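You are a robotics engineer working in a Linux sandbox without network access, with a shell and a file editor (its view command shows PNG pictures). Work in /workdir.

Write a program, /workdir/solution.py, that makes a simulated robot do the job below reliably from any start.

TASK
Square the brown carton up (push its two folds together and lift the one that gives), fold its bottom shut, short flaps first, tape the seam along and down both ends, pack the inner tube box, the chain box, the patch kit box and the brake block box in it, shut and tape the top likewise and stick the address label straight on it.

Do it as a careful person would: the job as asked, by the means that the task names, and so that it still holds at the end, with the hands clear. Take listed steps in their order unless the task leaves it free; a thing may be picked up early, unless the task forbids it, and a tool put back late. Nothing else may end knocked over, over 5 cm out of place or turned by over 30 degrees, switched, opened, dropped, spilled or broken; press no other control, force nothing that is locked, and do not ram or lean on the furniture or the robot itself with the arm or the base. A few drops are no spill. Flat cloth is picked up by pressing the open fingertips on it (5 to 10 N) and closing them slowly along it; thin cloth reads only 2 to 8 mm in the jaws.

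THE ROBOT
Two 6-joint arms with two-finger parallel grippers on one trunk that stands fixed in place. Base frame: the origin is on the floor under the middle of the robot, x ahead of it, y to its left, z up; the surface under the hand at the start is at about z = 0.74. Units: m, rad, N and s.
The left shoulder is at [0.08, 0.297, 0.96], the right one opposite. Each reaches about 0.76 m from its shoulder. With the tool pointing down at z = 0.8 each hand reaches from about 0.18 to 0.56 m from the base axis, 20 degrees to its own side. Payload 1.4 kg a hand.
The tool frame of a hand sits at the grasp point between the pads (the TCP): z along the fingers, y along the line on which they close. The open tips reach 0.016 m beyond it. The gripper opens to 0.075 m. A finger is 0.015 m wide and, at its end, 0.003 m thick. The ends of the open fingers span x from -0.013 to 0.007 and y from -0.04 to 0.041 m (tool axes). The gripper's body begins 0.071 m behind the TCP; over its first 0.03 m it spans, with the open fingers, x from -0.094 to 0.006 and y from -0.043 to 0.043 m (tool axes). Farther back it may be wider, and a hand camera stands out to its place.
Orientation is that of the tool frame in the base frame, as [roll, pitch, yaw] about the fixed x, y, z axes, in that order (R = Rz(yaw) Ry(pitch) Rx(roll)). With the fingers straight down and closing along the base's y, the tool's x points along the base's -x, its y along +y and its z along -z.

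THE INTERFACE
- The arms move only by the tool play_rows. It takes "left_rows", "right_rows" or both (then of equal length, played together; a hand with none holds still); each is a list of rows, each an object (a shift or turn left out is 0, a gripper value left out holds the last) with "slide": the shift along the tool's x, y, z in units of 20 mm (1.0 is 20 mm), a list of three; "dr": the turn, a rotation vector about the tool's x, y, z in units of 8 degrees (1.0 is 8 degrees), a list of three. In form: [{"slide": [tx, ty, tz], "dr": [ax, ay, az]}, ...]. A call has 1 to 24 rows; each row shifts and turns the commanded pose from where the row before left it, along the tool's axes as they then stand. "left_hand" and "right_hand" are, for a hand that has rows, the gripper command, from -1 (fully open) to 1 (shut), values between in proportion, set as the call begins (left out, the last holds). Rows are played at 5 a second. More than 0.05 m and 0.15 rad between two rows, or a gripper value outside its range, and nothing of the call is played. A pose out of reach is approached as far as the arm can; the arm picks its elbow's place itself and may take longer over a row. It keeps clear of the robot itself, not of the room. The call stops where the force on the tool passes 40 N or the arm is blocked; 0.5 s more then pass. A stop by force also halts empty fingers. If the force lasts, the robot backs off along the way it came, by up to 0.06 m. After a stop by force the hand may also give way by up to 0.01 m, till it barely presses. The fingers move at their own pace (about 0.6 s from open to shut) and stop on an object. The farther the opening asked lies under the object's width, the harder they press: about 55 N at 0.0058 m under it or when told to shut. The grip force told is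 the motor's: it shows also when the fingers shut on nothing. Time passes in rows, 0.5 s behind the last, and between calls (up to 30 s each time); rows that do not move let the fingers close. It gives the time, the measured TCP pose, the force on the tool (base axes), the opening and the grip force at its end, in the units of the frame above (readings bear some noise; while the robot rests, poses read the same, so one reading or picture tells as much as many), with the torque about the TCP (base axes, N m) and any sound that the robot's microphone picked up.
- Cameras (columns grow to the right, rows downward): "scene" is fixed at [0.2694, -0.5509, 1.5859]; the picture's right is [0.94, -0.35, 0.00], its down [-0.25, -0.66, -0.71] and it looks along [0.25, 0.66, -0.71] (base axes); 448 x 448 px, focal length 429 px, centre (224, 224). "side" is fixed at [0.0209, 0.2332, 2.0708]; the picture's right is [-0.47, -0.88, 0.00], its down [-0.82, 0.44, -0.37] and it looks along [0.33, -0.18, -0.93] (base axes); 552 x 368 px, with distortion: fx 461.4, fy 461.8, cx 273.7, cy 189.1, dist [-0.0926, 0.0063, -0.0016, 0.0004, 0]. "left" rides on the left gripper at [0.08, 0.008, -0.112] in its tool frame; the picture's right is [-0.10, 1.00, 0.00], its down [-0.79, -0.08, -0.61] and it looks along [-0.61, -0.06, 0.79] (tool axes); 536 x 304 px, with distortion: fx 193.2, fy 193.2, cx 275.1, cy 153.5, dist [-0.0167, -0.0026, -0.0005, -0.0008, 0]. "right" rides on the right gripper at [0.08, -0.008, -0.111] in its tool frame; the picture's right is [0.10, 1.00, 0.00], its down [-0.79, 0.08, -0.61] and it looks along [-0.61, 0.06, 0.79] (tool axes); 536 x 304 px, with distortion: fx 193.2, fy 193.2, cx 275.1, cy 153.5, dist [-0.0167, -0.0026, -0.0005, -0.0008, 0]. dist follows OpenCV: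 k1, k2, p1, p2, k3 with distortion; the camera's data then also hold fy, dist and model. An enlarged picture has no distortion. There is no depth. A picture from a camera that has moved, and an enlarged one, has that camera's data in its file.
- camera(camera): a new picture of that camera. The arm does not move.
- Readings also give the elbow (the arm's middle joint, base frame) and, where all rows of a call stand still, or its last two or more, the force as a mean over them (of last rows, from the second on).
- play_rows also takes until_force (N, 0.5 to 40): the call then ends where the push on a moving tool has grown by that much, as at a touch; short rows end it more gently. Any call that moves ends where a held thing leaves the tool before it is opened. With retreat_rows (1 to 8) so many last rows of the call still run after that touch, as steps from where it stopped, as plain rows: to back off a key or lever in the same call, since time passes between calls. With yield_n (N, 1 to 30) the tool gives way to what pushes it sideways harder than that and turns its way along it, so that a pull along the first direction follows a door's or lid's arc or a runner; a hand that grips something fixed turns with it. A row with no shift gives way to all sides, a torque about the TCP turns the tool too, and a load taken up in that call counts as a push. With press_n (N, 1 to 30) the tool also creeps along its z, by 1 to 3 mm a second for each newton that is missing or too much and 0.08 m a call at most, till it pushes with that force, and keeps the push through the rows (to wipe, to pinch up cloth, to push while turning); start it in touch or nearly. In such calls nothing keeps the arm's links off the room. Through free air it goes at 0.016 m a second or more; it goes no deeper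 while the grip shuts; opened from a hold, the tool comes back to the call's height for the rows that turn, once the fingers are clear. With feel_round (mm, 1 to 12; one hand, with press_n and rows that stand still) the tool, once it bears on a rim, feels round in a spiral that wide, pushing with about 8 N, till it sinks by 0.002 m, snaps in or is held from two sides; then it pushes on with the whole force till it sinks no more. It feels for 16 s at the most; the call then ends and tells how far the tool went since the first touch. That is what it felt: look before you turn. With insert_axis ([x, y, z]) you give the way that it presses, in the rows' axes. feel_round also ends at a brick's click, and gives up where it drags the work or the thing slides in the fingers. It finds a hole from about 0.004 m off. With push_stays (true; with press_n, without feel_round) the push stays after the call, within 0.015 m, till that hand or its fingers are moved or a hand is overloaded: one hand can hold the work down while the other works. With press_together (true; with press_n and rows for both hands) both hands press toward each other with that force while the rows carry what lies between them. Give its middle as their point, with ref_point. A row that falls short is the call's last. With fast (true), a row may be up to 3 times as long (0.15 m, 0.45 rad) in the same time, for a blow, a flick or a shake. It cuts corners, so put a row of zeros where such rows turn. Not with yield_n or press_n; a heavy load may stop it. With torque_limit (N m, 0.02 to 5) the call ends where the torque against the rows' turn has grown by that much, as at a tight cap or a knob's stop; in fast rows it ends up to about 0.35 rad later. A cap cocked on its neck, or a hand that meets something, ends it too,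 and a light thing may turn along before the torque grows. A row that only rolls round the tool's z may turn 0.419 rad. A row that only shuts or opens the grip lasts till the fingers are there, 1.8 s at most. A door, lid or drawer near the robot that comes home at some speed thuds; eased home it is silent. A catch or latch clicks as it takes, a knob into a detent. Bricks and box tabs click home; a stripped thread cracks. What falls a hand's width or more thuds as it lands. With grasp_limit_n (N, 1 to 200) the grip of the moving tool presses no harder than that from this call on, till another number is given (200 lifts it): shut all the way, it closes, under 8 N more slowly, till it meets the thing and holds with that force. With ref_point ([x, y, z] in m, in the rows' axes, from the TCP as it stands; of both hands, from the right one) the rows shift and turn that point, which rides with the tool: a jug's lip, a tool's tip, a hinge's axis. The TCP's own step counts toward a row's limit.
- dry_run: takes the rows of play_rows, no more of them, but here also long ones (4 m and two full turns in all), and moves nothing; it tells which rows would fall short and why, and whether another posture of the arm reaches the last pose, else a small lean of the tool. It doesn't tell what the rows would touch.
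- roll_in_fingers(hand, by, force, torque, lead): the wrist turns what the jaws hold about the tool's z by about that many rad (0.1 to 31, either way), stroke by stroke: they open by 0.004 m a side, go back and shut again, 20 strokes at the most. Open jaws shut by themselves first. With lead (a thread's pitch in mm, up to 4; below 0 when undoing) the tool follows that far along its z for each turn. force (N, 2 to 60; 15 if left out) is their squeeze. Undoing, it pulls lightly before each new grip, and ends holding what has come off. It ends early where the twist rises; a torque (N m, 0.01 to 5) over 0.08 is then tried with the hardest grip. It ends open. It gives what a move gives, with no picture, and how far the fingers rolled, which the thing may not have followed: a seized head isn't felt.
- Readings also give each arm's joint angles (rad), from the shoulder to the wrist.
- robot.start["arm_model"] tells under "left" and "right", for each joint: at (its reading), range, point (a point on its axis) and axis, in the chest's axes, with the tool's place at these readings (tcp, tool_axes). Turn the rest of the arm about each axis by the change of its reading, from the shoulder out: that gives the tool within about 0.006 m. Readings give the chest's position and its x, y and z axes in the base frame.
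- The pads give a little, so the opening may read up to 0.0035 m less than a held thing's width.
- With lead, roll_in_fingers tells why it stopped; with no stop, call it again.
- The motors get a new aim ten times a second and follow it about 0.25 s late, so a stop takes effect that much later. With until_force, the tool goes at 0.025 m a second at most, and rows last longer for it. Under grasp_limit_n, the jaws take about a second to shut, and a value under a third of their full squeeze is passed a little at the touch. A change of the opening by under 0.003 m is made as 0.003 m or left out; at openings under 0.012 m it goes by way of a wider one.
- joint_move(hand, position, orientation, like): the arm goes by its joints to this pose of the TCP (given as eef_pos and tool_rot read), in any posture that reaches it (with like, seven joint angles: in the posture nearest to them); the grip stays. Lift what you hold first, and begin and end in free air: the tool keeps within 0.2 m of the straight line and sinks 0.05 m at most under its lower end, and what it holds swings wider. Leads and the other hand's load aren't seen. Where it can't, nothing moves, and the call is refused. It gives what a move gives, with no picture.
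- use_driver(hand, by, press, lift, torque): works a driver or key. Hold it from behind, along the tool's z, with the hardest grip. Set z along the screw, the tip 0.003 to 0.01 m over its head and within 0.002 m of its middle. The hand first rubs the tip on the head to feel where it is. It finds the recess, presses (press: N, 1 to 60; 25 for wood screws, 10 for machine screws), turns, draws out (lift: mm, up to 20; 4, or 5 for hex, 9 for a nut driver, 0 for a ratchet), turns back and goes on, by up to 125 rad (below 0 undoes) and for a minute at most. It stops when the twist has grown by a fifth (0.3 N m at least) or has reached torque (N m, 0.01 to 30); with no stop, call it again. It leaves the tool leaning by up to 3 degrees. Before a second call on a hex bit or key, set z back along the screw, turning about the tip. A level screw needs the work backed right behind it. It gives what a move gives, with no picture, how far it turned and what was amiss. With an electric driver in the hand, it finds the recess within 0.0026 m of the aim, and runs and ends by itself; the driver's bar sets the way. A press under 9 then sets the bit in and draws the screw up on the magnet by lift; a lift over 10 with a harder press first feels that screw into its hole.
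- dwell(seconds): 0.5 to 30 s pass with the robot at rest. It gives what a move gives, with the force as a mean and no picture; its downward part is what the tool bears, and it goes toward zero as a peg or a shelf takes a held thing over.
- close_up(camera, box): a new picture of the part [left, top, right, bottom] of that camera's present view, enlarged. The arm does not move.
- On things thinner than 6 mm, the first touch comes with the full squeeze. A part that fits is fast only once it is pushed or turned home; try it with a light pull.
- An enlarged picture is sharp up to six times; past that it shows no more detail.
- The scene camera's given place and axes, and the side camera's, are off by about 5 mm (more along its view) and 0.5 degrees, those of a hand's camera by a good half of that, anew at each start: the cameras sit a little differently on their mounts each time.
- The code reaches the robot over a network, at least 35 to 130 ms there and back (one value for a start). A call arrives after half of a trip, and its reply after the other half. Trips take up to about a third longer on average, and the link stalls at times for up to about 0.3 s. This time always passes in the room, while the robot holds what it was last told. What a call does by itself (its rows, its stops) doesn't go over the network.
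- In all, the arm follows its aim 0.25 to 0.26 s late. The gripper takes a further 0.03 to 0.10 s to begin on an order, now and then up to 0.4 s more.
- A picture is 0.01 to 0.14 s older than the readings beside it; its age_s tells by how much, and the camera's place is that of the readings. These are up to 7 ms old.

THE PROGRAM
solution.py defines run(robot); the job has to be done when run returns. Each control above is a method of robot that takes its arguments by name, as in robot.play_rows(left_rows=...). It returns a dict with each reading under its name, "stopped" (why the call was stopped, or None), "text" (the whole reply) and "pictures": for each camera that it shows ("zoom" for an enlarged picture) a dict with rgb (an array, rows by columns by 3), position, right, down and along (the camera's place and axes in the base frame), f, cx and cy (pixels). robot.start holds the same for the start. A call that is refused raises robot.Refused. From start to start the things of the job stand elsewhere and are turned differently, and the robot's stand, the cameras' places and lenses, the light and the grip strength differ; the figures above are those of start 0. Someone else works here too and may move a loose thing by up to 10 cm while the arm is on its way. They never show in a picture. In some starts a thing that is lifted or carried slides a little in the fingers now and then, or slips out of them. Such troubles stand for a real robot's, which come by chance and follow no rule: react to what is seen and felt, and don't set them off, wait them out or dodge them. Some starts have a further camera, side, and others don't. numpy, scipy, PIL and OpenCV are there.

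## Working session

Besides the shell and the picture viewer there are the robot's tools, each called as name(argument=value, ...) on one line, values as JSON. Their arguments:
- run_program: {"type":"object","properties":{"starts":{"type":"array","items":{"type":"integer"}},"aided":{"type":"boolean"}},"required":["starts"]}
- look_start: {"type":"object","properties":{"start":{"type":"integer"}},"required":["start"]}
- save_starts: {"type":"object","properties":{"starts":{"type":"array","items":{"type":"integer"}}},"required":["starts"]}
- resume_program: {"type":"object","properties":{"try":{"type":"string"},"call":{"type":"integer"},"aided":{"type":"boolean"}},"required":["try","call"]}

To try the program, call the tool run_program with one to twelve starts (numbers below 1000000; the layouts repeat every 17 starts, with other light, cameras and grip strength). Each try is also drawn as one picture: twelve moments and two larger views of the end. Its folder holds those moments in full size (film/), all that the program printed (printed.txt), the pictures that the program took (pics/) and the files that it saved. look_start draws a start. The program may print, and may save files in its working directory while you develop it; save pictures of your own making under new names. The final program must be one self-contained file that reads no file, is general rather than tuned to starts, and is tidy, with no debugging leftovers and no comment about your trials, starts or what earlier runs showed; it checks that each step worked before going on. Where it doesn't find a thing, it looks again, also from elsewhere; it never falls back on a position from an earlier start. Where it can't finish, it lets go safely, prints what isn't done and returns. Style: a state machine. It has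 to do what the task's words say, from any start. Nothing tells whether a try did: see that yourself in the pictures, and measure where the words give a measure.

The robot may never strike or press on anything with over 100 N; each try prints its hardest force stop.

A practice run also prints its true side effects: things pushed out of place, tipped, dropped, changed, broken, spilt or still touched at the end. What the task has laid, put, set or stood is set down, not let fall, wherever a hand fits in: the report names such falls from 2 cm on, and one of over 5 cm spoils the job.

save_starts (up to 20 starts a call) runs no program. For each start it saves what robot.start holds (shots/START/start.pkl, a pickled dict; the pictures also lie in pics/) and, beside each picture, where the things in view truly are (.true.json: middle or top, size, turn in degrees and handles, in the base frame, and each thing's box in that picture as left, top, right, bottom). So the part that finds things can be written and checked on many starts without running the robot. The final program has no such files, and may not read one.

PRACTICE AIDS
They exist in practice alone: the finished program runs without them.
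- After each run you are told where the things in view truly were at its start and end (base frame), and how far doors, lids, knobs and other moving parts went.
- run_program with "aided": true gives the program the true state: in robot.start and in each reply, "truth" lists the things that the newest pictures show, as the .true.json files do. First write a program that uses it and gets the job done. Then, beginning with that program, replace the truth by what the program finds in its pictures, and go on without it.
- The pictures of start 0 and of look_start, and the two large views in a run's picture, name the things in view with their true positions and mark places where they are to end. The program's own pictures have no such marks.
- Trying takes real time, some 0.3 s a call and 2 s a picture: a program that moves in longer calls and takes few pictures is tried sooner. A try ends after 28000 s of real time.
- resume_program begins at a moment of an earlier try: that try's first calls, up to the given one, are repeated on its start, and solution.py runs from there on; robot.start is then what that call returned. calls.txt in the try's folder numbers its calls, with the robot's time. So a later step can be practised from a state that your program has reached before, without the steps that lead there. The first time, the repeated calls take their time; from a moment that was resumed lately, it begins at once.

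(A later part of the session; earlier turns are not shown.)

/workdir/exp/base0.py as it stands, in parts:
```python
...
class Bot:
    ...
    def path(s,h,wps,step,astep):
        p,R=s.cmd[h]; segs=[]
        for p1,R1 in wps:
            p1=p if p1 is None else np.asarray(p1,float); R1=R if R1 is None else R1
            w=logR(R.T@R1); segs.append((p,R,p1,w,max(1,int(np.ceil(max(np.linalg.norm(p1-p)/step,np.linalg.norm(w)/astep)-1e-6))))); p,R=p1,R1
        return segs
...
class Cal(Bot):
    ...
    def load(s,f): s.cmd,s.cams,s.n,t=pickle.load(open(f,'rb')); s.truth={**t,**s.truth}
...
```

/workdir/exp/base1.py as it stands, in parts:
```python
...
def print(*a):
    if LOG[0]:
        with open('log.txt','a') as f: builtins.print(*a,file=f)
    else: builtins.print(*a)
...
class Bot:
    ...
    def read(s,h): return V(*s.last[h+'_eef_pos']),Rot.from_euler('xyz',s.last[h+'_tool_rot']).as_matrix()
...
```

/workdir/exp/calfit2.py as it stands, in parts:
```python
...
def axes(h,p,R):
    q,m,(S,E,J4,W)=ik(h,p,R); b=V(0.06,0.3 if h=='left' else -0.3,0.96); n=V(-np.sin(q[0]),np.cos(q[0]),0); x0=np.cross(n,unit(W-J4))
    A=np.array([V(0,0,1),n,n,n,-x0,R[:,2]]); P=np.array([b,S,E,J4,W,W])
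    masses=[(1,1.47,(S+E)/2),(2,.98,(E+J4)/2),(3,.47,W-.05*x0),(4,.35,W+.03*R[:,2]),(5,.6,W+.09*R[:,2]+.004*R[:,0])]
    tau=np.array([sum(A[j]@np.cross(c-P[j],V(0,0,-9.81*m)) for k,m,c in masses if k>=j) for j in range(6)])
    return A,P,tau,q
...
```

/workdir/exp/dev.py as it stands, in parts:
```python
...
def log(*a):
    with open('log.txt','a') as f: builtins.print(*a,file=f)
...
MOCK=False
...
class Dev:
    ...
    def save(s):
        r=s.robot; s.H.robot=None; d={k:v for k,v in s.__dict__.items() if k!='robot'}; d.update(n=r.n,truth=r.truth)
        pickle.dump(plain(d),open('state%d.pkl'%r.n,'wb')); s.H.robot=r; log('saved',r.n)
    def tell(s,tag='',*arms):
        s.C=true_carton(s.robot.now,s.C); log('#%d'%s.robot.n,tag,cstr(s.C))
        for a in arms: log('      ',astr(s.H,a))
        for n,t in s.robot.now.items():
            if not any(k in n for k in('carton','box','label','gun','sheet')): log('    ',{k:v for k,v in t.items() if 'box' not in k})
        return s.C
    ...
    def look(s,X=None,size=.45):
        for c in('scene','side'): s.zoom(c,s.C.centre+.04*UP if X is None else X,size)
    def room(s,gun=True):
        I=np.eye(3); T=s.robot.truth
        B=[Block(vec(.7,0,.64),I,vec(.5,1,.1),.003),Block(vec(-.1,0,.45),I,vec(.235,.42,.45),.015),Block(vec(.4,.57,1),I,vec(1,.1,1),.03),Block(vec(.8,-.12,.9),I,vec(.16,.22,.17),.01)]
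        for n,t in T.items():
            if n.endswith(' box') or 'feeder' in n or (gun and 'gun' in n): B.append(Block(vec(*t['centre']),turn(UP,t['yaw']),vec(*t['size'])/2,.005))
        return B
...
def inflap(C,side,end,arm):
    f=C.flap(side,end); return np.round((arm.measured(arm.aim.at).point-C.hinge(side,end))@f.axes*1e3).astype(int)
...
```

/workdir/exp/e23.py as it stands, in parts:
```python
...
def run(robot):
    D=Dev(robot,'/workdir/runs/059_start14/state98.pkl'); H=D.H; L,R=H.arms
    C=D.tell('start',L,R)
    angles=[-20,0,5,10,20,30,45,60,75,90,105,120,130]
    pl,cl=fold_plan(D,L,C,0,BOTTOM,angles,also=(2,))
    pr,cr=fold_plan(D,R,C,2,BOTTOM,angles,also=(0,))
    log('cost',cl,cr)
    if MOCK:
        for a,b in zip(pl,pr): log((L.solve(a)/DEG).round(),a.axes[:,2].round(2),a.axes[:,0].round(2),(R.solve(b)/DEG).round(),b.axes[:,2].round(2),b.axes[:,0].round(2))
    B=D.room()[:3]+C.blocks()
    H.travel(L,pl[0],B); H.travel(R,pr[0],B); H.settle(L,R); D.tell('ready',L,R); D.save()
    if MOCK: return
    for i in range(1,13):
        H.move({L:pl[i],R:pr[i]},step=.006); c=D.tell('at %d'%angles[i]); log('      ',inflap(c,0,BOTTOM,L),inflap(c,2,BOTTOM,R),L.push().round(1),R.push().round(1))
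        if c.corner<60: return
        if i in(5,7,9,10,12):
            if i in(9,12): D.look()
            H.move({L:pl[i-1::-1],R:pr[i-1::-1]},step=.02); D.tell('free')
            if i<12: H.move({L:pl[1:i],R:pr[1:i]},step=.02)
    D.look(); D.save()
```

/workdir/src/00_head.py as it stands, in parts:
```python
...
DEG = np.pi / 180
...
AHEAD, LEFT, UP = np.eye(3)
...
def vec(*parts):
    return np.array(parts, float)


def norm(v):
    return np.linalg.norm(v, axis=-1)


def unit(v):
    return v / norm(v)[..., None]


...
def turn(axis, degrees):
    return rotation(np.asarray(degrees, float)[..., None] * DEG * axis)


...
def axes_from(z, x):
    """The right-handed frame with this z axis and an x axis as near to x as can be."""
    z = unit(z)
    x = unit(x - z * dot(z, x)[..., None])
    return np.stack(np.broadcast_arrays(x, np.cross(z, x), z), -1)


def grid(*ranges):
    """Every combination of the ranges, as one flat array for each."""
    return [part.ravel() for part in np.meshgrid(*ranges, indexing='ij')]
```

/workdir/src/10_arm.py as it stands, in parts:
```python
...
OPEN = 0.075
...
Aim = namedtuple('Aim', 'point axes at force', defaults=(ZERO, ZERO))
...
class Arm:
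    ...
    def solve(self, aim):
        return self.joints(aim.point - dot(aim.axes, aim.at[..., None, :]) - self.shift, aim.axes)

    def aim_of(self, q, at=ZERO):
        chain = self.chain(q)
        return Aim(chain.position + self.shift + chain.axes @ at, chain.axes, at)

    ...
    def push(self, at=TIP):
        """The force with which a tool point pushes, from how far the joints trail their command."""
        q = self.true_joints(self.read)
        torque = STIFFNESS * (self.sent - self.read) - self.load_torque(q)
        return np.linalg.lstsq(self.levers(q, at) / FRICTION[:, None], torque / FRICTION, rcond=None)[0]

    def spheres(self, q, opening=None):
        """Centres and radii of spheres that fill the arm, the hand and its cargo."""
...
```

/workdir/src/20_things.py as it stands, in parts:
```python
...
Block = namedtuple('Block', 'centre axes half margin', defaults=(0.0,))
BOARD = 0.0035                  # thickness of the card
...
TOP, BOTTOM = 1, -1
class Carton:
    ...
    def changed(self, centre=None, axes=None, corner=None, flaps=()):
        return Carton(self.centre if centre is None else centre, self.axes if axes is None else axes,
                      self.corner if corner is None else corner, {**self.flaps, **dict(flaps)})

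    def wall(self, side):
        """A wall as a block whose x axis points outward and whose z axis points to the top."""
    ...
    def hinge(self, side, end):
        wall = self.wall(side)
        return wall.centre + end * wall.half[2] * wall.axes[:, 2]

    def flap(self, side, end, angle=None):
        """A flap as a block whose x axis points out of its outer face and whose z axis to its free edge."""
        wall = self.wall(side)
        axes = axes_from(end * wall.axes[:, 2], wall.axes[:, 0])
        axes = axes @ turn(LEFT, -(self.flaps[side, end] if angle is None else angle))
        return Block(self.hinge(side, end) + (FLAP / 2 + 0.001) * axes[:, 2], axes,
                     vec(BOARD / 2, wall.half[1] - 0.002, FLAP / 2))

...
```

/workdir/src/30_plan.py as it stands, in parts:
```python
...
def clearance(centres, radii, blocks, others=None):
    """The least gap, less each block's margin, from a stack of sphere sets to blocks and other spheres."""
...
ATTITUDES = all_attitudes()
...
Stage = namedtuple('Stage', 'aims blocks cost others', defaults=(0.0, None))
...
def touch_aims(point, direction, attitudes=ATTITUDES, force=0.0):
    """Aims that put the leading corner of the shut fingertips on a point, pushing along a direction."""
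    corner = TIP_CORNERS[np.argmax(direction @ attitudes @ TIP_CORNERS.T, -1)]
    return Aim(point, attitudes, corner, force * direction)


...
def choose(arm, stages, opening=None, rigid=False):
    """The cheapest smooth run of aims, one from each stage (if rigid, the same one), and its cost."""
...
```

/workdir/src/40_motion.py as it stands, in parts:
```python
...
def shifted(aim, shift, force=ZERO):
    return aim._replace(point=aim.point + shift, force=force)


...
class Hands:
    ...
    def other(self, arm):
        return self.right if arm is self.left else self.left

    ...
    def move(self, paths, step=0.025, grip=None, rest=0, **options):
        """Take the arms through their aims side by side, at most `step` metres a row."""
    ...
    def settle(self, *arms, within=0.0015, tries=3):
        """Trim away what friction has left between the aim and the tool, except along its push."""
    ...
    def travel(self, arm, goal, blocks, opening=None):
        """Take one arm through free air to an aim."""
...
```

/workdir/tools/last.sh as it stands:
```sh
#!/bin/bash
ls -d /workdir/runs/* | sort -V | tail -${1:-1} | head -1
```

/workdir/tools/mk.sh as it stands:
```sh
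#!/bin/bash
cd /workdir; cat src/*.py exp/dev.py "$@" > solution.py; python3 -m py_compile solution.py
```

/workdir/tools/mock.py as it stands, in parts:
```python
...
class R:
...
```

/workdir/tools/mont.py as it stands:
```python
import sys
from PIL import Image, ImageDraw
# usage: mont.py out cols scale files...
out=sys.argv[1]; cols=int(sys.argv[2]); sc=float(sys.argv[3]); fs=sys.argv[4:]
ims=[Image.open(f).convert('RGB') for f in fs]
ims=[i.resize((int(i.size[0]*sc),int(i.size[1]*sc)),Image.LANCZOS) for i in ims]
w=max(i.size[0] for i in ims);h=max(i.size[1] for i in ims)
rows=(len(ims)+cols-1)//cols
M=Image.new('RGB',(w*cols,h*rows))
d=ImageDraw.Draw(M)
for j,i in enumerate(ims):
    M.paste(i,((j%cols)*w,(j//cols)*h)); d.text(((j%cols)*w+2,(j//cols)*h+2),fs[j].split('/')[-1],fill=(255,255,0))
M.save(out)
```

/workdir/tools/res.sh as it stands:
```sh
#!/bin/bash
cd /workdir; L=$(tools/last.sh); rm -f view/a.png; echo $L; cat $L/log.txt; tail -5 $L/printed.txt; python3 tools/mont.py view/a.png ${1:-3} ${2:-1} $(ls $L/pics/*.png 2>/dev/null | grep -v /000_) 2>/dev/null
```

resume_program(try="060_start14", call=129, aided=true)

```text
start 14: the program crashed; ended at 288 s after 24 calls; force stops 1, the hardest at 41 N; side effects: spares carton back bottom is still touched; spares carton front bottom is still touched; picture: runs/061_start14/film.png
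truly, at the start (base frame, m): brown carton middle [0.4, -0.04, 0.742], turned -90.0 degrees; inner tube box middle [0.32, 0.155, 0.761], turned 2.0 degrees; brown carton inside top [0.355, -0.04, 0.823], turned -90.0 degrees; chain box middle [0.298, 0.248, 0.755], turned 59.0 degrees; patch kit box middle [0.45, 0.15, 0.752], turned -93.0 degrees; brake block box middle [0.423, 0.265, 0.755], turned -76.0 degrees; address label middle [0.575, 0.19, 0.815], turned -90.0 degrees; brown carton left bottom flap middle [0.313, -0.01, 0.748], turned to 0.0 degrees (shut 90.0, open 0.0); brown carton front bottom flap middle [0.309, -0.04, 0.742], turned to 0.0 degrees (shut 90.0, open 0.0); brown carton back bottom flap middle [0.309, -0.2, 0.751], turned to 0.0 degrees (shut 90.0, open 0.0); brown carton left wall middle [0.4, -0.01, 0.748], turned to 2.0 degrees (shut 90.0, open 0.0); brown carton right bottom flap middle [0.312, -0.23, 0.745], turned to -0.0 degrees (shut 90.0, open 0.0); brown carton back wall middle [0.4, -0.2, 0.751], turned to 178.0 degrees (shut 90.0, open 0.0); brown carton right wall middle [0.4, -0.23, 0.745], turned to 2.0 degrees (shut 90.0, open 0.0); brown carton left top flap middle [0.487, -0.01, 0.748], turned to 0.0 degrees (shut 90.0, open 0.0); brown carton front top flap middle [0.491, -0.04, 0.742], turned to 0.0 degrees (shut 90.0, open 0.0)
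truly, at the end (base frame, m): brown carton middle [0.384, 0.019, 0.871], turned 177.0 degrees; inner tube box middle [0.32, 0.155, 0.761], turned 2.0 degrees; brown carton inside top [0.38, -0.063, 0.916], turned 177.0 degrees; chain box middle [0.298, 0.248, 0.755], turned 59.0 degrees; patch kit box middle [0.45, 0.15, 0.752], turned -93.0 degrees; brake block box middle [0.423, 0.265, 0.755], turned -76.0 degrees; address label middle [0.575, 0.19, 0.815], turned -90.0 degrees; brown carton back bottom flap middle [0.375, -0.141, 0.963], turned to 5.7 degrees (shut 90.0, open 0.0); brown carton front bottom flap middle [0.384, 0.014, 0.963], turned to 6.3 degrees (shut 90.0, open 0.0); brown carton back wall middle [0.375, -0.145, 0.871], turned to 90.2 degrees (shut 90.0, open 0.0); brown carton left bottom flap middle [0.453, -0.067, 0.933], turned to 68.2 degrees (shut 90.0, open 0.0); brown carton right bottom flap middle [0.305, -0.059, 0.935], turned to 65.4 degrees (shut 90.0, open 0.0); brown carton left wall middle [0.491, -0.069, 0.871], turned to 89.8 degrees (shut 90.0, open 0.0); brown carton right wall middle [0.268, -0.057, 0.871], turned to 89.8 degrees (shut 90.0, open 0.0); brown carton back top flap middle [0.375, -0.143, 0.78], turned to 2.2 degrees (shut 90.0, open 0.0); brown carton front top flap middle [0.384, 0.019, 0.78], turned to -0.7 degrees (shut 90.0, open 0.0)
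truly, parts that move: brown carton left bottom flap turns from 90 (shut) to 0 (open) degrees: 0 at the start, 0 to 129.8 on the way, 68.2 at the end; brown carton front bottom flap turns from 90 (shut) to 0 (open) degrees: 0 at the start, -5.4 to 6.3 on the way, 6.3 at the end; brown carton back bottom flap turns from 90 (shut) to 0 (open) degrees: 0 at the start, -5 to 6.3 on the way, 5.7 at the end; brown carton left wall turns from 90 (shut) to 0 (open) degrees: 2 at the start, 2 to 90.1 on the way, 89.8 at the end; brown carton right bottom flap turns from 90 (shut) to 0 (open) degrees: -0 at the start, -0 to 122.4 on the way, 65.4 at the end; brown carton back wall turns from 90 (shut) to 0 (open) degrees: 178 at the start, 89.9 to 178 on the way, 90.2 at the end; brown carton right wall turns from 90 (shut) to 0 (open) degrees: 2 at the start, 2 to 90.1 on the way, 89.8 at the end; brown carton left top flap turns from 90 (shut) to 0 (open) degrees: 0 at the start, 0 to 0 on the way, 0 at the end
Traceback (most recent call last):
  File "solution.py", line 682, in run
    H.move({L:pl[i],R:pr[i]},step=.006); c=D.tell('at %d'%angles[i]); log('      ',inflap(c,sl,BOTTOM,L),inflap(c,4-sl,BOTTOM,R),L.push().round(1),R.push().round(1))
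    ~~~~~~^^^^^^^^^^^^^^^^^^^^^^^^^^^^^
  File "solution.py", line 489, in move
    raise Trouble(f'a move was cut short: {fault}')
<run_path>.Trouble: a move was cut short: stopped in row 3 (left hand): the force on the tool passed its limit at 41 N (the readings are from after the stop); the commanded pose is now the measured one
```

```bash
cd /workdir && tools/res.sh 4 0.6 | cut -c1-220 | tail -n +13
```

```text
#135 pinched [ 0.398 -0.05   0.871] yaw 92/0 z [-0.  0. -1.] th 88 B0=68 B2=65
       r [ 0.316 -0.048  0.984] err [0 2 0] dq [ 0.1 -0.   0.5 -1.  -0.6  0.6] F [ 0.7  1.  -2.6] w 0.0024
#138 turned [ 0.373 -0.059  0.872] yaw 1/0 z [ 0.01 -0.01 -1.  ] th 87 B0=68 B2=65
       r [0.381 0.021 0.985] err [-3 -2  1] dq [-0.   0.7 -0.6  0.6 -1.4  1.8] F [ 1.8 -0.5 -1.8] w 0.0024
#140 free [ 0.372 -0.061  0.871] yaw 0/-0 z [-0.  0. -1.] th 87 B0=68 B2=65
saved 142
cost 2.038248503859897 2.1356948943549874
#145 ready [ 0.372 -0.061  0.871] yaw 0/-0 z [-0.  0. -1.] th 87 B0=68 B2=65
       l [0.378 0.044 0.98 ] err [1 0 0] dq [-0.1  0.   0.3 -1.5 -0.5 -0.8] F [ 2.2 -2.9 -1.8] w 0.0000
       r [ 0.368 -0.166  0.981] err [1 0 1] dq [ 0.6 -0.   0.4 -1.4 -1.2  0.6] F [ 7.3  5.3 -6.2] w 0.0000
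saved 145
#146 at 0 [ 0.372 -0.061  0.871] yaw -0/-0 z [-0.  0. -1.] th 87 B0=68 B2=65
       [ 2 -4 63] [ 1  0 62] [-0.7  0.2  0.1] [ 5.6  3.8 -3.9]
#147 at 5 [ 0.371 -0.061  0.871] yaw -2/0 z [ 0. -0. -1.] th 89 B0=68 B1=4 B2=65 B3=4
       [ 1 -3 64] [ 0  0 63] [ 1.  -3.6 -0.7] [ 6.1  6.2 -4.5]
#148 at 10 [ 0.374 -0.061  0.872] yaw -3/0 z [-0. -0. -1.] th 90 B0=68 B1=6 B2=65 B3=6
       [ 0 -3 64] [-1  0 62] [ 1.5 -3.8 -1.2] [ 4.5  5.3 -3.5]
#149 at 15 [ 0.375 -0.061  0.871] yaw -2/0 z [ 0. -0. -1.] th 90 B0=68 B1=6 B2=65 B3=6
       [ 0 -5 60] [-1  1 60] [-0.4 -4.  -0.3] [ 7.2  8.7 -6.3]
#150 at 20 [ 0.375 -0.061  0.871] yaw -2/0 z [ 0. -0. -1.] th 90 B0=68 B1=6 B2=65 B3=6
       [-1 -7 57] [-2  2 59] [-0.3 -5.6 -1.1] [ 8.4 10.7 -7.9]
#151 at 30 [ 0.378 -0.059  0.871] yaw -3/0 z [-0. -0. -1.] th 90 B0=68 B1=6 B2=65 T3=2 B3=6
       [-2 -8 52] [-2  5 50] [-1.1 -8.5 -2.1] [ 7.1 14.  -7.8]
#152 at 45 [ 0.378 -0.058  0.871] yaw -3/0 z [-0. -0. -1.] th 90 B0=68 B1=6 B2=65 T3=3 B3=6
       [ -4 -12  40] [-4 10 37] [ -0.9 -11.8  -3.8] [  9.6  17.2 -10.9]
   #153 stopped in row 3 (left hand): the force on the tool passed its limit at 41 N (the readings are from after the stop); the commanded pose is now the measured one []
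    H.move({L:pl[i],R:pr[i]},step=.006); c=D.tell('at %d'%angles[i]); log('      ',inflap(c,sl,BOTTOM,L),inflap(c,4-sl,BOTTOM,R),L.push().round(1),R.push().round(1))
    ~~~~~~^^^^^^^^^^^^^^^^^^^^^^^^^^^^^
  File "solution.py", line 489, in move
    raise Trouble(f'a move was cut short: {fault}')
<run_path>.Trouble: a move was cut short: stopped in row 3 (left hand): the force on the tool passed its limit at 41 N (the readings are from after the stop); the commanded pose is now the measured one
```

```bash
cd /workdir
cat > exp/lib2.py <<'E'
def fold_plan(D,arm,C,side,end,angles,r=.062,lat=0):
    stages=[]; u=unit(C.wall(side).centre-C.centre); a0=C.flaps[side,end]
    for i,a in enumerate(angles):
        c=C.changed(flaps={(k,end):max(a,C.flaps[k,end]) for k in (side,(side+2)%4)})
        f=c.flap(side,end); n=f.axes[:,0]
        p=C.hinge(side,end)+r*(UP*np.cos(a*DEG)-u*np.sin(a*DEG))+n*BOARD/2+lat*f.axes[:,1]
        lean=np.arccos(-ATTITUDES[:,:,2]@n)/DEG
        att=ATTITUDES[(lean<70)&((lean>50)&(np.abs(ATTITUDES[:,:,0]@n)<.3)|(a>25))]
        aims=touch_aims(p,-n,att,np.clip(a-a0,0,20)/5)
        blocks=D.room()[:3]+[b._replace(margin=.004) for b in c.blocks()[:4]]+[c.flap(k,end)._replace(margin=-.01 if k==side or c.flaps[k,end]>80 else .004) for k in range(4)]
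        blocks.append(Block(C.centre-.2*u,axes_from(UP,u),vec(.2,.5,.6),.008))
        stages.append(Stage(aims,blocks,.3*(-att[:,:,2]@n)*(a<60)))
    return choose(arm,stages,0)
def pinch_plan(D,arm,poses,side,end,others=None):
    lat,tilt,flip=grid(np.arange(-.09,.091,.03),np.arange(-80,81,5),[-1,1]); st=[]
    z=-turn(AHEAD,tilt)@UP; A=axes_from(z,np.cross(AHEAD,z)*flip[:,None]); p=.018*UP+lat[:,None]*LEFT
    for c,back in [(poses[0],.05)]+[(c,0) for c in poses]+[(poses[-1],.05)]:
        f=c.flap(side,end); st.append(Stage(Aim(f.centre+(p-back*z)@f.axes.T,f.axes@A),D.room()[:3]+c.blocks(),0,others))
    return choose(arm,st,.03,True)
KEEL=vec(-.051,0,-.023)
def keel_plan(D,arm,C,end,away):
    d=C.axes[:,0]*np.sign(-arm.side*C.axes[1,0]); A=turn(d,np.arange(-30,31,10))@axes_from(d*np.cos(46.5*DEG)-UP*np.sin(46.5*DEG),UP)
    p=(C.hinge(0,end)+C.hinge(2,end))/2-.022*C.wall(away).axes[:,0]
    B=D.room()[:3]+C.blocks()[:4]+[C.flap(away,end,40),C.flap(4-away,end)]
    return choose(arm,[Stage(Aim(p+h*UP,A,KEEL,-UP*6*(h<0)),B) for h in(.1,.05,-.005)],0,True)
def park(H,a,B): H.travel(a,a.aim_of(vec(a.side*(40 if a.side<0 else 0),-10,105,75,0,0)*DEG),B)
def js(a,P): return (a.solve(P)/DEG).round()
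E
cat > exp/e25.py <<'E'
def run(robot):
    D=Dev(robot,'/workdir/runs/060_start14/state129.pkl'); H=D.H; L,R=H.arms
    C=D.tell('start'); best=None
    for side in(1,3):
        K,ck=keel_plan(D,L,C,BOTTOM,side)
        poses=[C.changed(flaps={(0,BOTTOM):90,(2,BOTTOM):90,(side,BOTTOM):a}) for a in(0,15,30,45,22)]
        P,c=pinch_plan(D,R,poses,side,BOTTOM,L.spheres(L.solve(K[-1]),0)); log(side,ck,js(L,K[-1]),K[-1].axes[:,2],c,js(R,P[1]),js(R,P[4]),P[1].point,P[1].axes[:,2])
        if best is None or c+ck<best[0]: best=c+ck,side,K,P,poses
    _,side,K,P,poses=best; B=D.room()[:3]+C.blocks()
    H.travel(R,P[0],B,.03); H.travel(L,K[0],B,0); H.move({L:K[1]}); H.settle(L,R); H.move({L:K[2]},step=.01); D.tell('keel',L)
    H.move({R:P[1]},step=.012); H.move({},grip={R:0},rest=3); D.tell('pinched',R); D.look()
    for p in P[2:-1]: H.move({R:p},step=.008); D.tell('bent',R)
    H.move({},grip={R:.03},rest=2); H.move({R:P[-1],L:K[0]}); C=D.tell('free'); D.look(); D.save()
    if MOCK: C=poses[-1]
    best=None
    for a in(L,R):
        for side in(1,3):
            for yaw in(87,-93):
                poses=[C.changed(C.centre+(vec(.38,-.06,C.centre[2])-C.centre)*k,turn(UP,yaw*k)@C.axes) for k in np.linspace(0,1,8)]
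                P,c=pinch_plan(D,a,poses,side,BOTTOM); c+=.05*norm(a.solve(P[1])-a.solve(P[-2]))
                if best is None or c<=best[0]: best=c,a,P,poses
    c,a,P,poses=best; B=D.room()[:3]+C.blocks(); log('swivel',a.name,c); park(H,H.other(a),B)
    H.travel(a,P[0],B,.03); H.settle(a); H.move({a:P[1]},step=.012); H.move({},grip={a:0},rest=3)
    H.move({a:P[2:-1]},step=.015); H.move({},grip={a:.03},rest=2); H.move({a:P[-1]}); C=D.tell('turned')
    if MOCK: C=poses[-1]
    sl=1 if C.wall(1).axes[1,0]>0 else 3; P={}
    for a,s in((L,sl),(R,4-sl)):
        a0=C.flaps[s,BOTTOM]; P[a],c=fold_plan(D,a,C,s,BOTTOM,[a0-20]+list(a0+(90-a0)*vec(0,.1,.25,.45,.65,.85,1))); log('cost',c)
    B=D.room()[:3]+C.blocks()
    for a in(R,L): H.travel(a,P[a][0],B,0)
    H.settle(L,R); D.save()
    for i in range(1,8):
        H.move({a:P[a][i] for a in P},step=.006); c=D.tell('at %d'%i); log('      ',inflap(c,sl,BOTTOM,L),inflap(c,4-sl,BOTTOM,R),L.push().round(1),R.push().round(1))
        if not MOCK and norm(L.push())>14: D.look(); return
    D.look(); D.save()
    H.move({a:P[a][::-1] for a in P},step=.02); D.tell('free'); D.look(); D.save()
E
tools/mk.sh exp/lib2.py exp/e25.py && python3 tools/mock.py runs/060_start14/state129.pkl | cut -c1-250 | grep -v '^#\|^   '
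```

```text
1 113.97551606697533 [ -43.   22.  112.    7.  -23. -140.] [ 0.156 -0.682 -0.714] 0.36030684145477637 [ 4. 38. 78. 62. 55. 93.] [  5.  17. 125.  -9.  54.  92.] [ 0.483 -0.109  0.981] [-0.036  0.818 -0.574]
3 112.72623702838013 [ -37.   32.   95.   22.  -32. -139.] [ 0.03  -0.688 -0.725] 59.669646644152586 [  5.   9. 132.  34.  70.  96.] [  4.  34. 106.  82.  71.  94.] [ 0.32  -0.11   0.981] [-0.042  0.939 -0.342]
swivel left 0.22024334953315533
cost 1.9503709664005366
cost 2.640998533130805
mock ok: 40 calls 312 rows ~90 s, cpu 1.7
```

```bash
cd /workdir && python3 - <<'E'
s=open('exp/lib2.py').read()
s=s.replace("r=.062,lat=0):","r=.062,lat=0,others=None):").replace("*(a<60)))","*(a<60),others if i==len(angles)-1 else None))")
i=s.index('KEEL='); j=s.index('def park')
s=s[:i]+'''def span_plan(D,arm,C,side,end,away):
    u=unit(C.wall(side).centre-C.centre); o=C.wall(away).axes[:,0]; lean,flip=grid(np.arange(-50,51,5),[-1,1]); z=turn(u,lean)@-UP; A=axes_from(z,np.cross(u,z)*flip[:,None]); st=[]
    for a in(30,50,65,80,95):
        p=C.hinge(side,end)+.0725*(UP*np.cos(a*DEG)-u*np.sin(a*DEG))-.039*u+BOARD/2*UP-.005*o
        B=D.room()[:3]+C.blocks()[:4]+[C.flap(away,end,45*(a>90)),C.flap(4-away,end)]
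        st.append(Stage(Aim(p,A,touch_aims(p,-UP,A).at*vec(1,0,1),-UP*np.clip(a-60,0,30)/6),B))
    return choose(arm,st,OPEN,True)
'''+s[j:]
open('exp/lib2.py','w').write(s)
s=open('exp/e25.py').read()
i=s.index("    D=Dev"); j=s.index("    H.move({R:P[1]},step=.012); H.move({},grip={R:0},rest=3); D.tell('pinched'")
s=s[:i]+'''    D=Dev(robot,'/workdir/runs/059_start14/state98.pkl'); H=D.H; L,R=H.arms
    C=D.tell('start'); side=1; angles=[-20,0,10,20,30,45,60,75,90,105,115,105]
    K,ck=span_plan(D,L,C,0,BOTTOM,side); log(ck,js(L,K[-1]),K[-1].axes[:,2])
    pl,cl=fold_plan(D,L,C,0,BOTTOM,angles); pr,cr=fold_plan(D,R,C,2,BOTTOM,angles,r=.052,others=L.spheres(L.solve(K[-1]),OPEN)); log(cl,cr,js(R,pr[-1]),pr[-1].axes[:,2],clearance(*R.spheres(R.solve(pr[-1]),0),[],L.spheres(L.solve(K[-1]),OPEN)))
    B=D.room()[:3]+C.blocks()
    H.travel(L,pl[0],B); H.travel(R,pr[0],B); H.settle(L,R)
    H.move({L:pl[1:],R:pr[1:]},step=.008); D.tell('folded',L,R)
    H.move({L:pl[-3:3:-1]}); c=D.tell('left off')
    C=C.changed(flaps={(0,BOTTOM):60,(2,BOTTOM):105}) if MOCK else c
    K,ck=span_plan(D,L,C,0,BOTTOM,side)
    H.travel(L,K[0],D.room()[:3]+C.blocks(),OPEN); H.settle(L); H.move({L:K[1:]},step=.008); D.tell('span',L,R); D.look()
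    H.move({R:shifted(pr[-1],-.07*pr[-1].axes[:,2]+.03*UP)}); c=D.tell('right off',L); D.save()
    C=C.changed(flaps={(0,BOTTOM):90,(2,BOTTOM):90}) if MOCK else c
    poses=[C.changed(flaps={(side,BOTTOM):a}) for a in(0,15,30,45,22)]
    P,c=pinch_plan(D,R,poses,side,BOTTOM,L.spheres(L.solve(K[-1]))); log(c,js(R,P[1]))
    H.travel(R,P[0],D.room()[:3]+C.blocks(),.03); H.settle(R)
'''+s[j:]
s=s.replace("H.move({R:P[-1],L:K[0]})","H.move({R:P[-1],L:shifted(K[-1],.09*UP)})")
open('exp/e25.py','w').write(s)
E
tools/mk.sh exp/lib2.py exp/e25.py && python3 tools/mock.py runs/059_start14/state98.pkl | cut -c1-250 | grep -v '^#\|^   '
```

```text
0.8299231615767357 [-55.  29.  82.  48.  28. -51.] [ 0.573  0.01  -0.819]
2.2337785751478694 4.516541733797964 [ 12.   9. 122.  17.  34.  38.] [ 0.315  0.633 -0.707] 0.003567447215318681
0.216741084513901 [ 4. 34. 85. 58. 55. 94.]
swivel left 0.21642667167781166
cost 1.9642746623013756
cost 2.7350115998794267
mock ok: 49 calls 360 rows ~106 s, cpu 2.3
```

resume_program(try="059_start14", call=98, aided=true)

```text
start 14: the program ran to its end; ended at 278 s after 52 calls; force stops 0; side effects: spares carton back bottom is still touched; spares carton front bottom is still touched; picture: runs/062_start14/film.png
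truly, at the start (base frame, m): brown carton middle [0.4, -0.04, 0.742], turned -90.0 degrees; inner tube box middle [0.32, 0.155, 0.761], turned 2.0 degrees; brown carton inside top [0.355, -0.04, 0.823], turned -90.0 degrees; chain box middle [0.298, 0.248, 0.755], turned 59.0 degrees; patch kit box middle [0.45, 0.15, 0.752], turned -93.0 degrees; brake block box middle [0.423, 0.265, 0.755], turned -76.0 degrees; address label middle [0.575, 0.19, 0.815], turned -90.0 degrees; brown carton left bottom flap middle [0.313, -0.01, 0.748], turned to 0.0 degrees (shut 90.0, open 0.0); brown carton front bottom flap middle [0.309, -0.04, 0.742], turned to 0.0 degrees (shut 90.0, open 0.0); brown carton back bottom flap middle [0.309, -0.2, 0.751], turned to 0.0 degrees (shut 90.0, open 0.0); brown carton left wall middle [0.4, -0.01, 0.748], turned to 2.0 degrees (shut 90.0, open 0.0); brown carton right bottom flap middle [0.312, -0.23, 0.745], turned to -0.0 degrees (shut 90.0, open 0.0); brown carton back wall middle [0.4, -0.2, 0.751], turned to 178.0 degrees (shut 90.0, open 0.0); brown carton right wall middle [0.4, -0.23, 0.745], turned to 2.0 degrees (shut 90.0, open 0.0); brown carton left top flap middle [0.487, -0.01, 0.748], turned to 0.0 degrees (shut 90.0, open 0.0); brown carton front top flap middle [0.491, -0.04, 0.742], turned to 0.0 degrees (shut 90.0, open 0.0)
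truly, at the end (base frame, m): brown carton middle [0.375, 0.021, 0.871], turned -173.0 degrees; inner tube box middle [0.32, 0.155, 0.761], turned 2.0 degrees; brown carton inside top [0.385, -0.06, 0.916], turned -173.0 degrees; chain box middle [0.298, 0.248, 0.755], turned 59.0 degrees; patch kit box middle [0.45, 0.15, 0.752], turned -93.0 degrees; brake block box middle [0.423, 0.265, 0.755], turned -76.0 degrees; address label middle [0.575, 0.19, 0.815], turned -90.0 degrees; brown carton front bottom flap middle [0.375, 0.018, 0.962], turned to 5.0 degrees (shut 90.0, open 0.0); brown carton back bottom flap middle [0.396, -0.137, 0.963], turned to 5.6 degrees (shut 90.0, open 0.0); brown carton back wall middle [0.396, -0.141, 0.871], turned to 89.9 degrees (shut 90.0, open 0.0); brown carton right bottom flap middle [0.31, -0.069, 0.937], turned to 62.0 degrees (shut 90.0, open 0.0); brown carton left bottom flap middle [0.46, -0.05, 0.935], turned to 65.3 degrees (shut 90.0, open 0.0); brown carton right wall middle [0.275, -0.074, 0.871], turned to 90.1 degrees (shut 90.0, open 0.0); brown carton left wall middle [0.497, -0.046, 0.871], turned to 90.1 degrees (shut 90.0, open 0.0); brown carton front top flap middle [0.376, 0.017, 0.78], turned to 6.3 degrees (shut 90.0, open 0.0); brown carton back top flap middle [0.396, -0.142, 0.78], turned to -0.7 degrees (shut 90.0, open 0.0)
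truly, parts that move: brown carton left bottom flap turns from 90 (shut) to 0 (open) degrees: 0 at the start, 0 to 116.8 on the way, 65.3 at the end; brown carton front bottom flap turns from 90 (shut) to 0 (open) degrees: 0 at the start, -3.4 to 5.2 on the way, 5 at the end; brown carton back bottom flap turns from 90 (shut) to 0 (open) degrees: 0 at the start, -6.3 to 5.6 on the way, 5.6 at the end; brown carton left wall turns from 90 (shut) to 0 (open) degrees: 2 at the start, 2 to 90.1 on the way, 90.1 at the end; brown carton right bottom flap turns from 90 (shut) to 0 (open) degrees: -0 at the start, -0 to 110.4 on the way, 62 at the end; brown carton back wall turns from 90 (shut) to 0 (open) degrees: 178 at the start, 89.9 to 178 on the way, 89.9 at the end; brown carton right wall turns from 90 (shut) to 0 (open) degrees: 2 at the start, 2 to 90.1 on the way, 90.1 at the end; brown carton left top flap turns from 90 (shut) to 0 (open) degrees: 0 at the start, 0 to 0 on the way, 0 at the end
```

```bash
cd /workdir && tools/res.sh 4 0.6 | cut -c1-200
```

```text
/workdir/runs/062_start14
#98 start [ 0.386 -0.043  0.871] yaw 91/-0 z [ 0. -0. -1.] th 81 
0.8299231615767357 [-55.  29.  82.  48.  28. -51.] [ 0.573  0.01  -0.819]
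2.2337785751478694 4.516541733797964 [ 12.   9. 122.  17.  34.  38.] [ 0.315  0.633 -0.707] 0.003567447215318681
#105 folded [ 0.395 -0.045  0.871] yaw 91/-0 z [-0. -0. -1.] th 88 B0=117 B2=110
       l [0.379 0.017 0.894] err [ -6   9 -10] dq [-0.1  0.1 -0.2  2.7  0.5 -0.4] F [-1.3  1.9  0.5] w 0.0000
       r [ 0.382 -0.109  0.897] err [-5 -5 -9] dq [-0.2  0.1  0.1  1.3 -0.8  0.2] F [-0.8 -2.3  0.7] w 0.0000
#106 left off [ 0.395 -0.045  0.871] yaw 91/-0 z [-0. -0. -1.] th 88 B0=66 B2=110 T3=3
#111 span [ 0.395 -0.045  0.871] yaw 91/-0 z [-0. -0. -1.] th 88 B0=102 B2=110 T3=3
       l [ 0.384 -0.041  0.905] err [-6  4 -9] dq [-0.   0.8 -0.6  0.5 -1.3 -0.7] F [-0.3 -0.9 -2.7] w 0.0749
       r [ 0.382 -0.108  0.898] err [-5 -4 -8] dq [-0.1  0.1  0.   1.4 -1.2 -0.2] F [-0.5 -1.4 -0.8] w 0.0000
#114 right off [ 0.395 -0.045  0.871] yaw 91/0 z [ 0.  0. -1.] th 88 B0=103 B2=104 T3=3
       l [ 0.384 -0.042  0.903] err [ -6   3 -10] dq [-0.   0.5 -0.6  0.6 -1.3 -0.7] F [-0.6 -0.7 -1.6] w 0.0749
saved 114
0.46609095978995196 [ 4. 37. 84. 55. 60. 95.]
#118 pinched [ 0.405 -0.046  0.871] yaw 100/-0 z [-0. -0. -1.] th 88 B0=103 B2=102
       r [ 0.478 -0.107  0.981] err [0 0 1] dq [ 0.1 -0.1 -0.2 -0.6 -0.3  0.8] F [ 1.5  1.3 -0.4] w 0.0000
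#121 bent [ 0.405 -0.046  0.871] yaw 100/-0 z [-0. -0. -1.] th 88 B0=103 B2=102
       r [ 0.462 -0.107  0.978] err [ 0  1 -1] dq [-0.1 -0.3  0.4 -1.7 -0.7 -0.1] F [ 1.5 -0.2 -0.1] w 0.0000
#122 bent [ 0.405 -0.046  0.871] yaw 100/-0 z [-0. -0. -1.] th 88 B0=103 B2=102
       r [ 0.447 -0.107  0.973] err [-2  1  0] dq [-0.1 -0.   0.2 -1.9 -0.6 -0.4] F [ 1.4 -0.3  0.2] w 0.0000
#123 bent [ 0.405 -0.046  0.871] yaw 100/-0 z [-0. -0. -1.] th 88 B0=103 B2=102
       r [ 0.436 -0.107  0.962] err [-1  1 -1] dq [-0.1 -0.2  0.3 -1.8 -0.4 -0.4] F [ 1.  -0.6  0.7] w 0.0000
#124 bent [ 0.405 -0.046  0.871] yaw 100/-0 z [-0. -0. -1.] th 88 B0=103 B2=102
       r [ 0.456 -0.107  0.978] err [0 0 2] dq [-0.2  0.7 -0.5  1.5  0.9  0.3] F [-1.5 -2.3  0.7] w 0.0000
#126 free [ 0.405 -0.046  0.871] yaw 100/-0 z [-0. -0. -1.] th 88 B0=66 B2=62
saved 128
swivel right 0.20438910164876456
#139 turned [ 0.373 -0.064  0.871] yaw 10/-0 z [-0.  0. -1.] th 88 B0=65 B2=62
cost 2.00015011127639
cost 1.8504256881874084
saved 144
#145 at 1 [ 0.373 -0.064  0.871] yaw 10/0 z [-0.  0. -1.] th 88 B0=65 B2=62
       [ 2  0 60] [ 2  0 60] [-0.9  0.8  1. ] [ 1.9  1.1 -2. ]
#146 at 2 [ 0.381 -0.063  0.875] yaw 6/-1 z [-0.02 -0.02 -1.  ] th 90 B0=65 B1=5 B2=62 B3=5
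       [ 1 12 53] [  0 -12  52] [-0.9 -2.1  0.9] [-0.1  3.1 -1.1]
#147 at 3 [ 0.386 -0.066  0.871] yaw 7/-0 z [-0.  0. -1.] th 90 B0=65 B1=6 B2=62 T3=2 B3=5
       [-2 11 51] [ -2 -12  50] [ 0.3 -7.4 -1.5] [ 1.2 10.  -4.9]
#148 at 4 [ 0.386 -0.06   0.871] yaw 7/-0 z [-0. -0. -1.] th 90 B0=65 B1=6 B2=62 T3=6 B3=5
       [-2  7 28] [ -3 -10  39] [  1.2 -13.4  -6.5] [ 0.6 12.  -6.5]
```

```bash
cd /workdir && python3 - <<'E'
s=open('exp/lib2.py').read()
s=s.replace("Stage(Aim(f.centre+(p-back*z)@f.axes.T,f.axes@A),D.room()[:3]+c.blocks(),0,others)","Stage(Aim(f.centre+(p+back*UP)@f.axes.T,f.axes@A),D.room()[:3]+c.blocks()+[f._replace(half=f.half+back*AHEAD)],0,others)")
open('exp/lib2.py','w').write(s)
s=open('exp/e25.py').read()
i=s.index("    D=Dev"); j=s.index("    poses=[C.changed(flaps={(side,BOTTOM):a})")
s=s[:i]+'''    D=Dev(robot,'/workdir/runs/062_start14/state114.pkl'); H=D.H; L,R=H.arms
    C=D.tell('start'); side=1; K=[L.aim]
'''+s[j:]
open('exp/e26.py','w').write(s)
E
tools/mk.sh exp/lib2.py exp/e26.py && python3 tools/mock.py runs/062_start14/state114.pkl | cut -c1-250 | grep -v '^#\|^   '
```

```text
0.26018853685676524 [  2.  35.  77.  65.  75. -87.]
swivel left 0.23833672563820593
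cost 1.897125646896342
cost 2.7827113439927786
mock ok: 38 calls 265 rows ~80 s, cpu 1.5
```

resume_program(try="062_start14", call=114, aided=true)

```text
start 14: the program ran to its end; ended at 284 s after 37 calls; force stops 0; side effects: spares carton back bottom is still touched; spares carton front bottom is still touched; picture: runs/063_start14/film.png
truly, at the start (base frame, m): brown carton middle [0.4, -0.04, 0.742], turned -90.0 degrees; inner tube box middle [0.32, 0.155, 0.761], turned 2.0 degrees; brown carton inside top [0.355, -0.04, 0.823], turned -90.0 degrees; chain box middle [0.298, 0.248, 0.755], turned 59.0 degrees; patch kit box middle [0.45, 0.15, 0.752], turned -93.0 degrees; brake block box middle [0.423, 0.265, 0.755], turned -76.0 degrees; address label middle [0.575, 0.19, 0.815], turned -90.0 degrees; brown carton left bottom flap middle [0.313, -0.01, 0.748], turned to 0.0 degrees (shut 90.0, open 0.0); brown carton front bottom flap middle [0.309, -0.04, 0.742], turned to 0.0 degrees (shut 90.0, open 0.0); brown carton back bottom flap middle [0.309, -0.2, 0.751], turned to 0.0 degrees (shut 90.0, open 0.0); brown carton left wall middle [0.4, -0.01, 0.748], turned to 2.0 degrees (shut 90.0, open 0.0); brown carton right bottom flap middle [0.312, -0.23, 0.745], turned to -0.0 degrees (shut 90.0, open 0.0); brown carton back wall middle [0.4, -0.2, 0.751], turned to 178.0 degrees (shut 90.0, open 0.0); brown carton right wall middle [0.4, -0.23, 0.745], turned to 2.0 degrees (shut 90.0, open 0.0); brown carton left top flap middle [0.487, -0.01, 0.748], turned to 0.0 degrees (shut 90.0, open 0.0); brown carton front top flap middle [0.491, -0.04, 0.742], turned to 0.0 degrees (shut 90.0, open 0.0)
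truly, at the end (base frame, m): brown carton middle [0.373, -0.148, 0.871], turned -3.0 degrees; inner tube box middle [0.32, 0.155, 0.761], turned 2.0 degrees; brown carton inside top [0.378, -0.066, 0.916], turned -3.0 degrees; chain box middle [0.298, 0.248, 0.755], turned 59.0 degrees; patch kit box middle [0.45, 0.15, 0.752], turned -93.0 degrees; brake block box middle [0.423, 0.265, 0.755], turned -76.0 degrees; address label middle [0.575, 0.19, 0.815], turned -90.0 degrees; brown carton back bottom flap middle [0.386, 0.004, 0.961], turned to 16.3 degrees (shut 90.0, open 0.0); brown carton front bottom flap middle [0.374, -0.145, 0.963], turned to 4.7 degrees (shut 90.0, open 0.0); brown carton back wall middle [0.387, 0.015, 0.871], turned to 91.5 degrees (shut 90.0, open 0.0); brown carton right bottom flap middle [0.451, -0.069, 0.921], turned to 85.5 degrees (shut 90.0, open 0.0); brown carton left bottom flap middle [0.308, -0.063, 0.928], turned to 75.6 degrees (shut 90.0, open 0.0); brown carton right wall middle [0.492, -0.073, 0.871], turned to 88.5 degrees (shut 90.0, open 0.0); brown carton left wall middle [0.268, -0.06, 0.871], turned to 88.5 degrees (shut 90.0, open 0.0); brown carton back top flap middle [0.387, 0.017, 0.78], turned to -1.8 degrees (shut 90.0, open 0.0); brown carton front top flap middle [0.374, -0.146, 0.78], turned to 2.6 degrees (shut 90.0, open 0.0)
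truly, parts that move: brown carton left bottom flap turns from 90 (shut) to 0 (open) degrees: 0 at the start, 0 to 116.8 on the way, 75.6 at the end; brown carton front bottom flap turns from 90 (shut) to 0 (open) degrees: 0 at the start, -3.4 to 4.7 on the way, 4.7 at the end; brown carton back bottom flap turns from 90 (shut) to 0 (open) degrees: 0 at the start, -2.8 to 43.7 on the way, 16.3 at the end; brown carton left wall turns from 90 (shut) to 0 (open) degrees: 2 at the start, 2 to 88.5 on the way, 88.5 at the end; brown carton right bottom flap turns from 90 (shut) to 0 (open) degrees: -0 at the start, -0 to 110.4 on the way, 85.5 at the end; brown carton back wall turns from 90 (shut) to 0 (open) degrees: 178 at the start, 91.5 to 178 on the way, 91.5 at the end; brown carton right wall turns from 90 (shut) to 0 (open) degrees: 2 at the start, 2 to 88.5 on the way, 88.5 at the end; brown carton left top flap turns from 90 (shut) to 0 (open) degrees: 0 at the start, 0 to 0 on the way, 0 at the end
```

```bash
cd /workdir && tools/res.sh 4 0.6 | cut -c1-200
```

```text
/workdir/runs/063_start14
#114 start [ 0.395 -0.045  0.871] yaw 91/0 z [ 0.  0. -1.] th 88 B0=103 B2=104 T3=3
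0.26018853685676524 [  2.  35.  77.  65.  75. -87.]
#119 pinched [ 0.395 -0.045  0.871] yaw 91/0 z [ 0.  0. -1.] th 88 B0=103 B2=104 T3=3
       r [ 0.479 -0.135  0.981] err [1 2 0] dq [-0.3  0.9 -0.8  0.8  0.3 -0.8] F [ 0.3 -2.   1.1] w 0.0028
#122 bent [ 0.392 -0.046  0.872] yaw 91/-0 z [ 0.01  0.   -1.  ] th 88 B0=104 B1=14 B2=104 T3=3
       r [ 0.461 -0.136  0.981] err [-2  2  2] dq [-0.1  0.2 -0.1 -0.7 -0.9 -0.8] F [ 1.4 -0.2 -0.6] w 0.0028
#123 bent [ 0.392 -0.046  0.871] yaw 91/-0 z [ 0. -0. -1.] th 88 B0=104 B1=28 B2=104 T3=4
       r [ 0.447 -0.136  0.974] err [-2  1  1] dq [-0.1 -0.2  0.5 -1.7 -0.8 -1.4] F [ 2.1 -0.   0.1] w 0.0028
#124 bent [ 0.392 -0.046  0.871] yaw 91/-0 z [ 0. -0. -1.] th 88 B0=104 B1=44 B2=104 T3=4
       r [ 0.434 -0.137  0.964] err [-3  1  0] dq [-0.1  0.   0.3 -1.9 -0.9 -1. ] F [2.1 0.  0.5] w 0.0028
#125 bent [ 0.394 -0.046  0.872] yaw 91/-0 z [ 0. -0. -1.] th 88 B0=104 B1=22 B2=104
       r [ 0.456 -0.137  0.977] err [0 1 1] dq [-0.2  0.4 -0.4  1.4  0.5 -0.2] F [-1.5 -1.8  0.9] w 0.0028
#127 free [ 0.396 -0.048  0.871] yaw 91/-0 z [-0. -0. -1.] th 88 B0=75 B1=18 B2=88
saved 129
swivel left 0.23579574563477435
#140 turned [ 0.379 -0.062  0.871] yaw 177/0 z [-0.  0. -1.] th 88 B0=75 B1=18 B2=88
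cost 1.9094511795786187
cost 2.8396371719434015
saved 145
#146 at 1 [ 0.379 -0.062  0.871] yaw 177/0 z [-0.  0. -1.] th 88 B0=75 B1=18 B2=88
       [ 3  1 61] [ 4  1 61] [-0.1  0.4  0.1] [ 0.9  0.7 -1.6]
#147 at 2 [ 0.38  -0.063  0.871] yaw 177/-0 z [ 0. -0. -1.] th 88 B0=75 B1=18 B2=88
       [ 0  1 60] [-1  1 61] [-0.  -3.8 -1.9] [ 1.   5.5 -3.5]
#148 at 3 [ 0.38  -0.063  0.871] yaw 177/0 z [-0. -0. -1.] th 88 B0=75 B1=16 B2=86 B3=4
       [-1 -4 46] [-1  2 56] [-1.7 -9.7 -3.9] [ 0.4  7.6 -2.3]
#149 at 4 [ 0.38  -0.066  0.871] yaw 177/0 z [-0.  0. -1.] th 88 B0=76 B1=16 B2=86 T3=3 B3=5
       [-3 -3 31] [-4  1 36] [ -1.  -11.6  -7.9] [-0.9 13.6 -4.1]
```

```bash
cd /workdir
cat exp/lay.py | head -40; python3 - <<'E'
import sys; sys.path.insert(0,'/workdir/exp')
import json,glob
t=json.load(open(glob.glob('/workdir/shots/14/pics/*scene*.true.json')[0]))
t=t if isinstance(t,list) else t['things']
print([x['name'] for x in t if 'carton' not in x['name']])
E
```

```text
import json,glob,numpy as np,cv2,pickle
def things(s):
    T={}
    for f in sorted(glob.glob(f'/workdir/shots/{s}/pics/*.true.json')):
        for t in json.load(open(f))['things']: T[t['name']]=t
    return T
if __name__=='__main__':
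    import sys; sys.path.insert(0,'exp')
    from base1 import proj
    ims=[]
    for s in range(17):
        T=things(s); c=T.get('brown carton',{})
        st=pickle.load(open(f'shots/{s}/start.pkl','rb'))
        print(s,c.get('centre'),c.get('yaw'),'label',T.get('address label',{}).get('centre'),T.get('address label',{}).get('yaw'),'side' in st['pictures'],np.round(st['pictures']['scene']['position'],2),np.round(st['left_eef_pos'],2),np.round(st['right_eef_pos'],2))
        y,x=np.meshgrid(np.arange(.6,-.7,-1/280),np.arange(.85,0,-1/280))
        p=st['pictures'].get('side',st['pictures']['scene']); p={k:(np.array(v) if isinstance(v,list) else v) for k,v in p.items()}
        m=proj(p,np.stack([x,y,0*x+.745],-1)).astype(np.float32)
        im=cv2.remap(p['rgb'],m[...,0],m[...,1],cv2.INTER_LINEAR); cv2.putText(im,str(s),(2,15),0,.5,(255,255,0))
        for yy in(.3,0,-.3): cv2.circle(im,(int((.6-yy)*280),int((.85-.06)*280)),3,(0,255,0),-1)
        ims.append(im)
    ims+=[0*im]*3
    cv2.imwrite('view/a.png',np.vstack([np.hstack(ims[i:i+5]) for i in range(0,20,5)])[...,::-1])
['inner tube box', 'chain box', 'patch kit box', 'brake block box', 'address label']
```

```bash
cd /workdir && python3 tools/mont.py view/a.png 6 0.55 $(for s in 0 1 2 3 4 5 6 7 8 9 10 11 12 13 14 15 16; do ls shots/$s/pics/*scene.png; done)
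```

```text
(no output)
```

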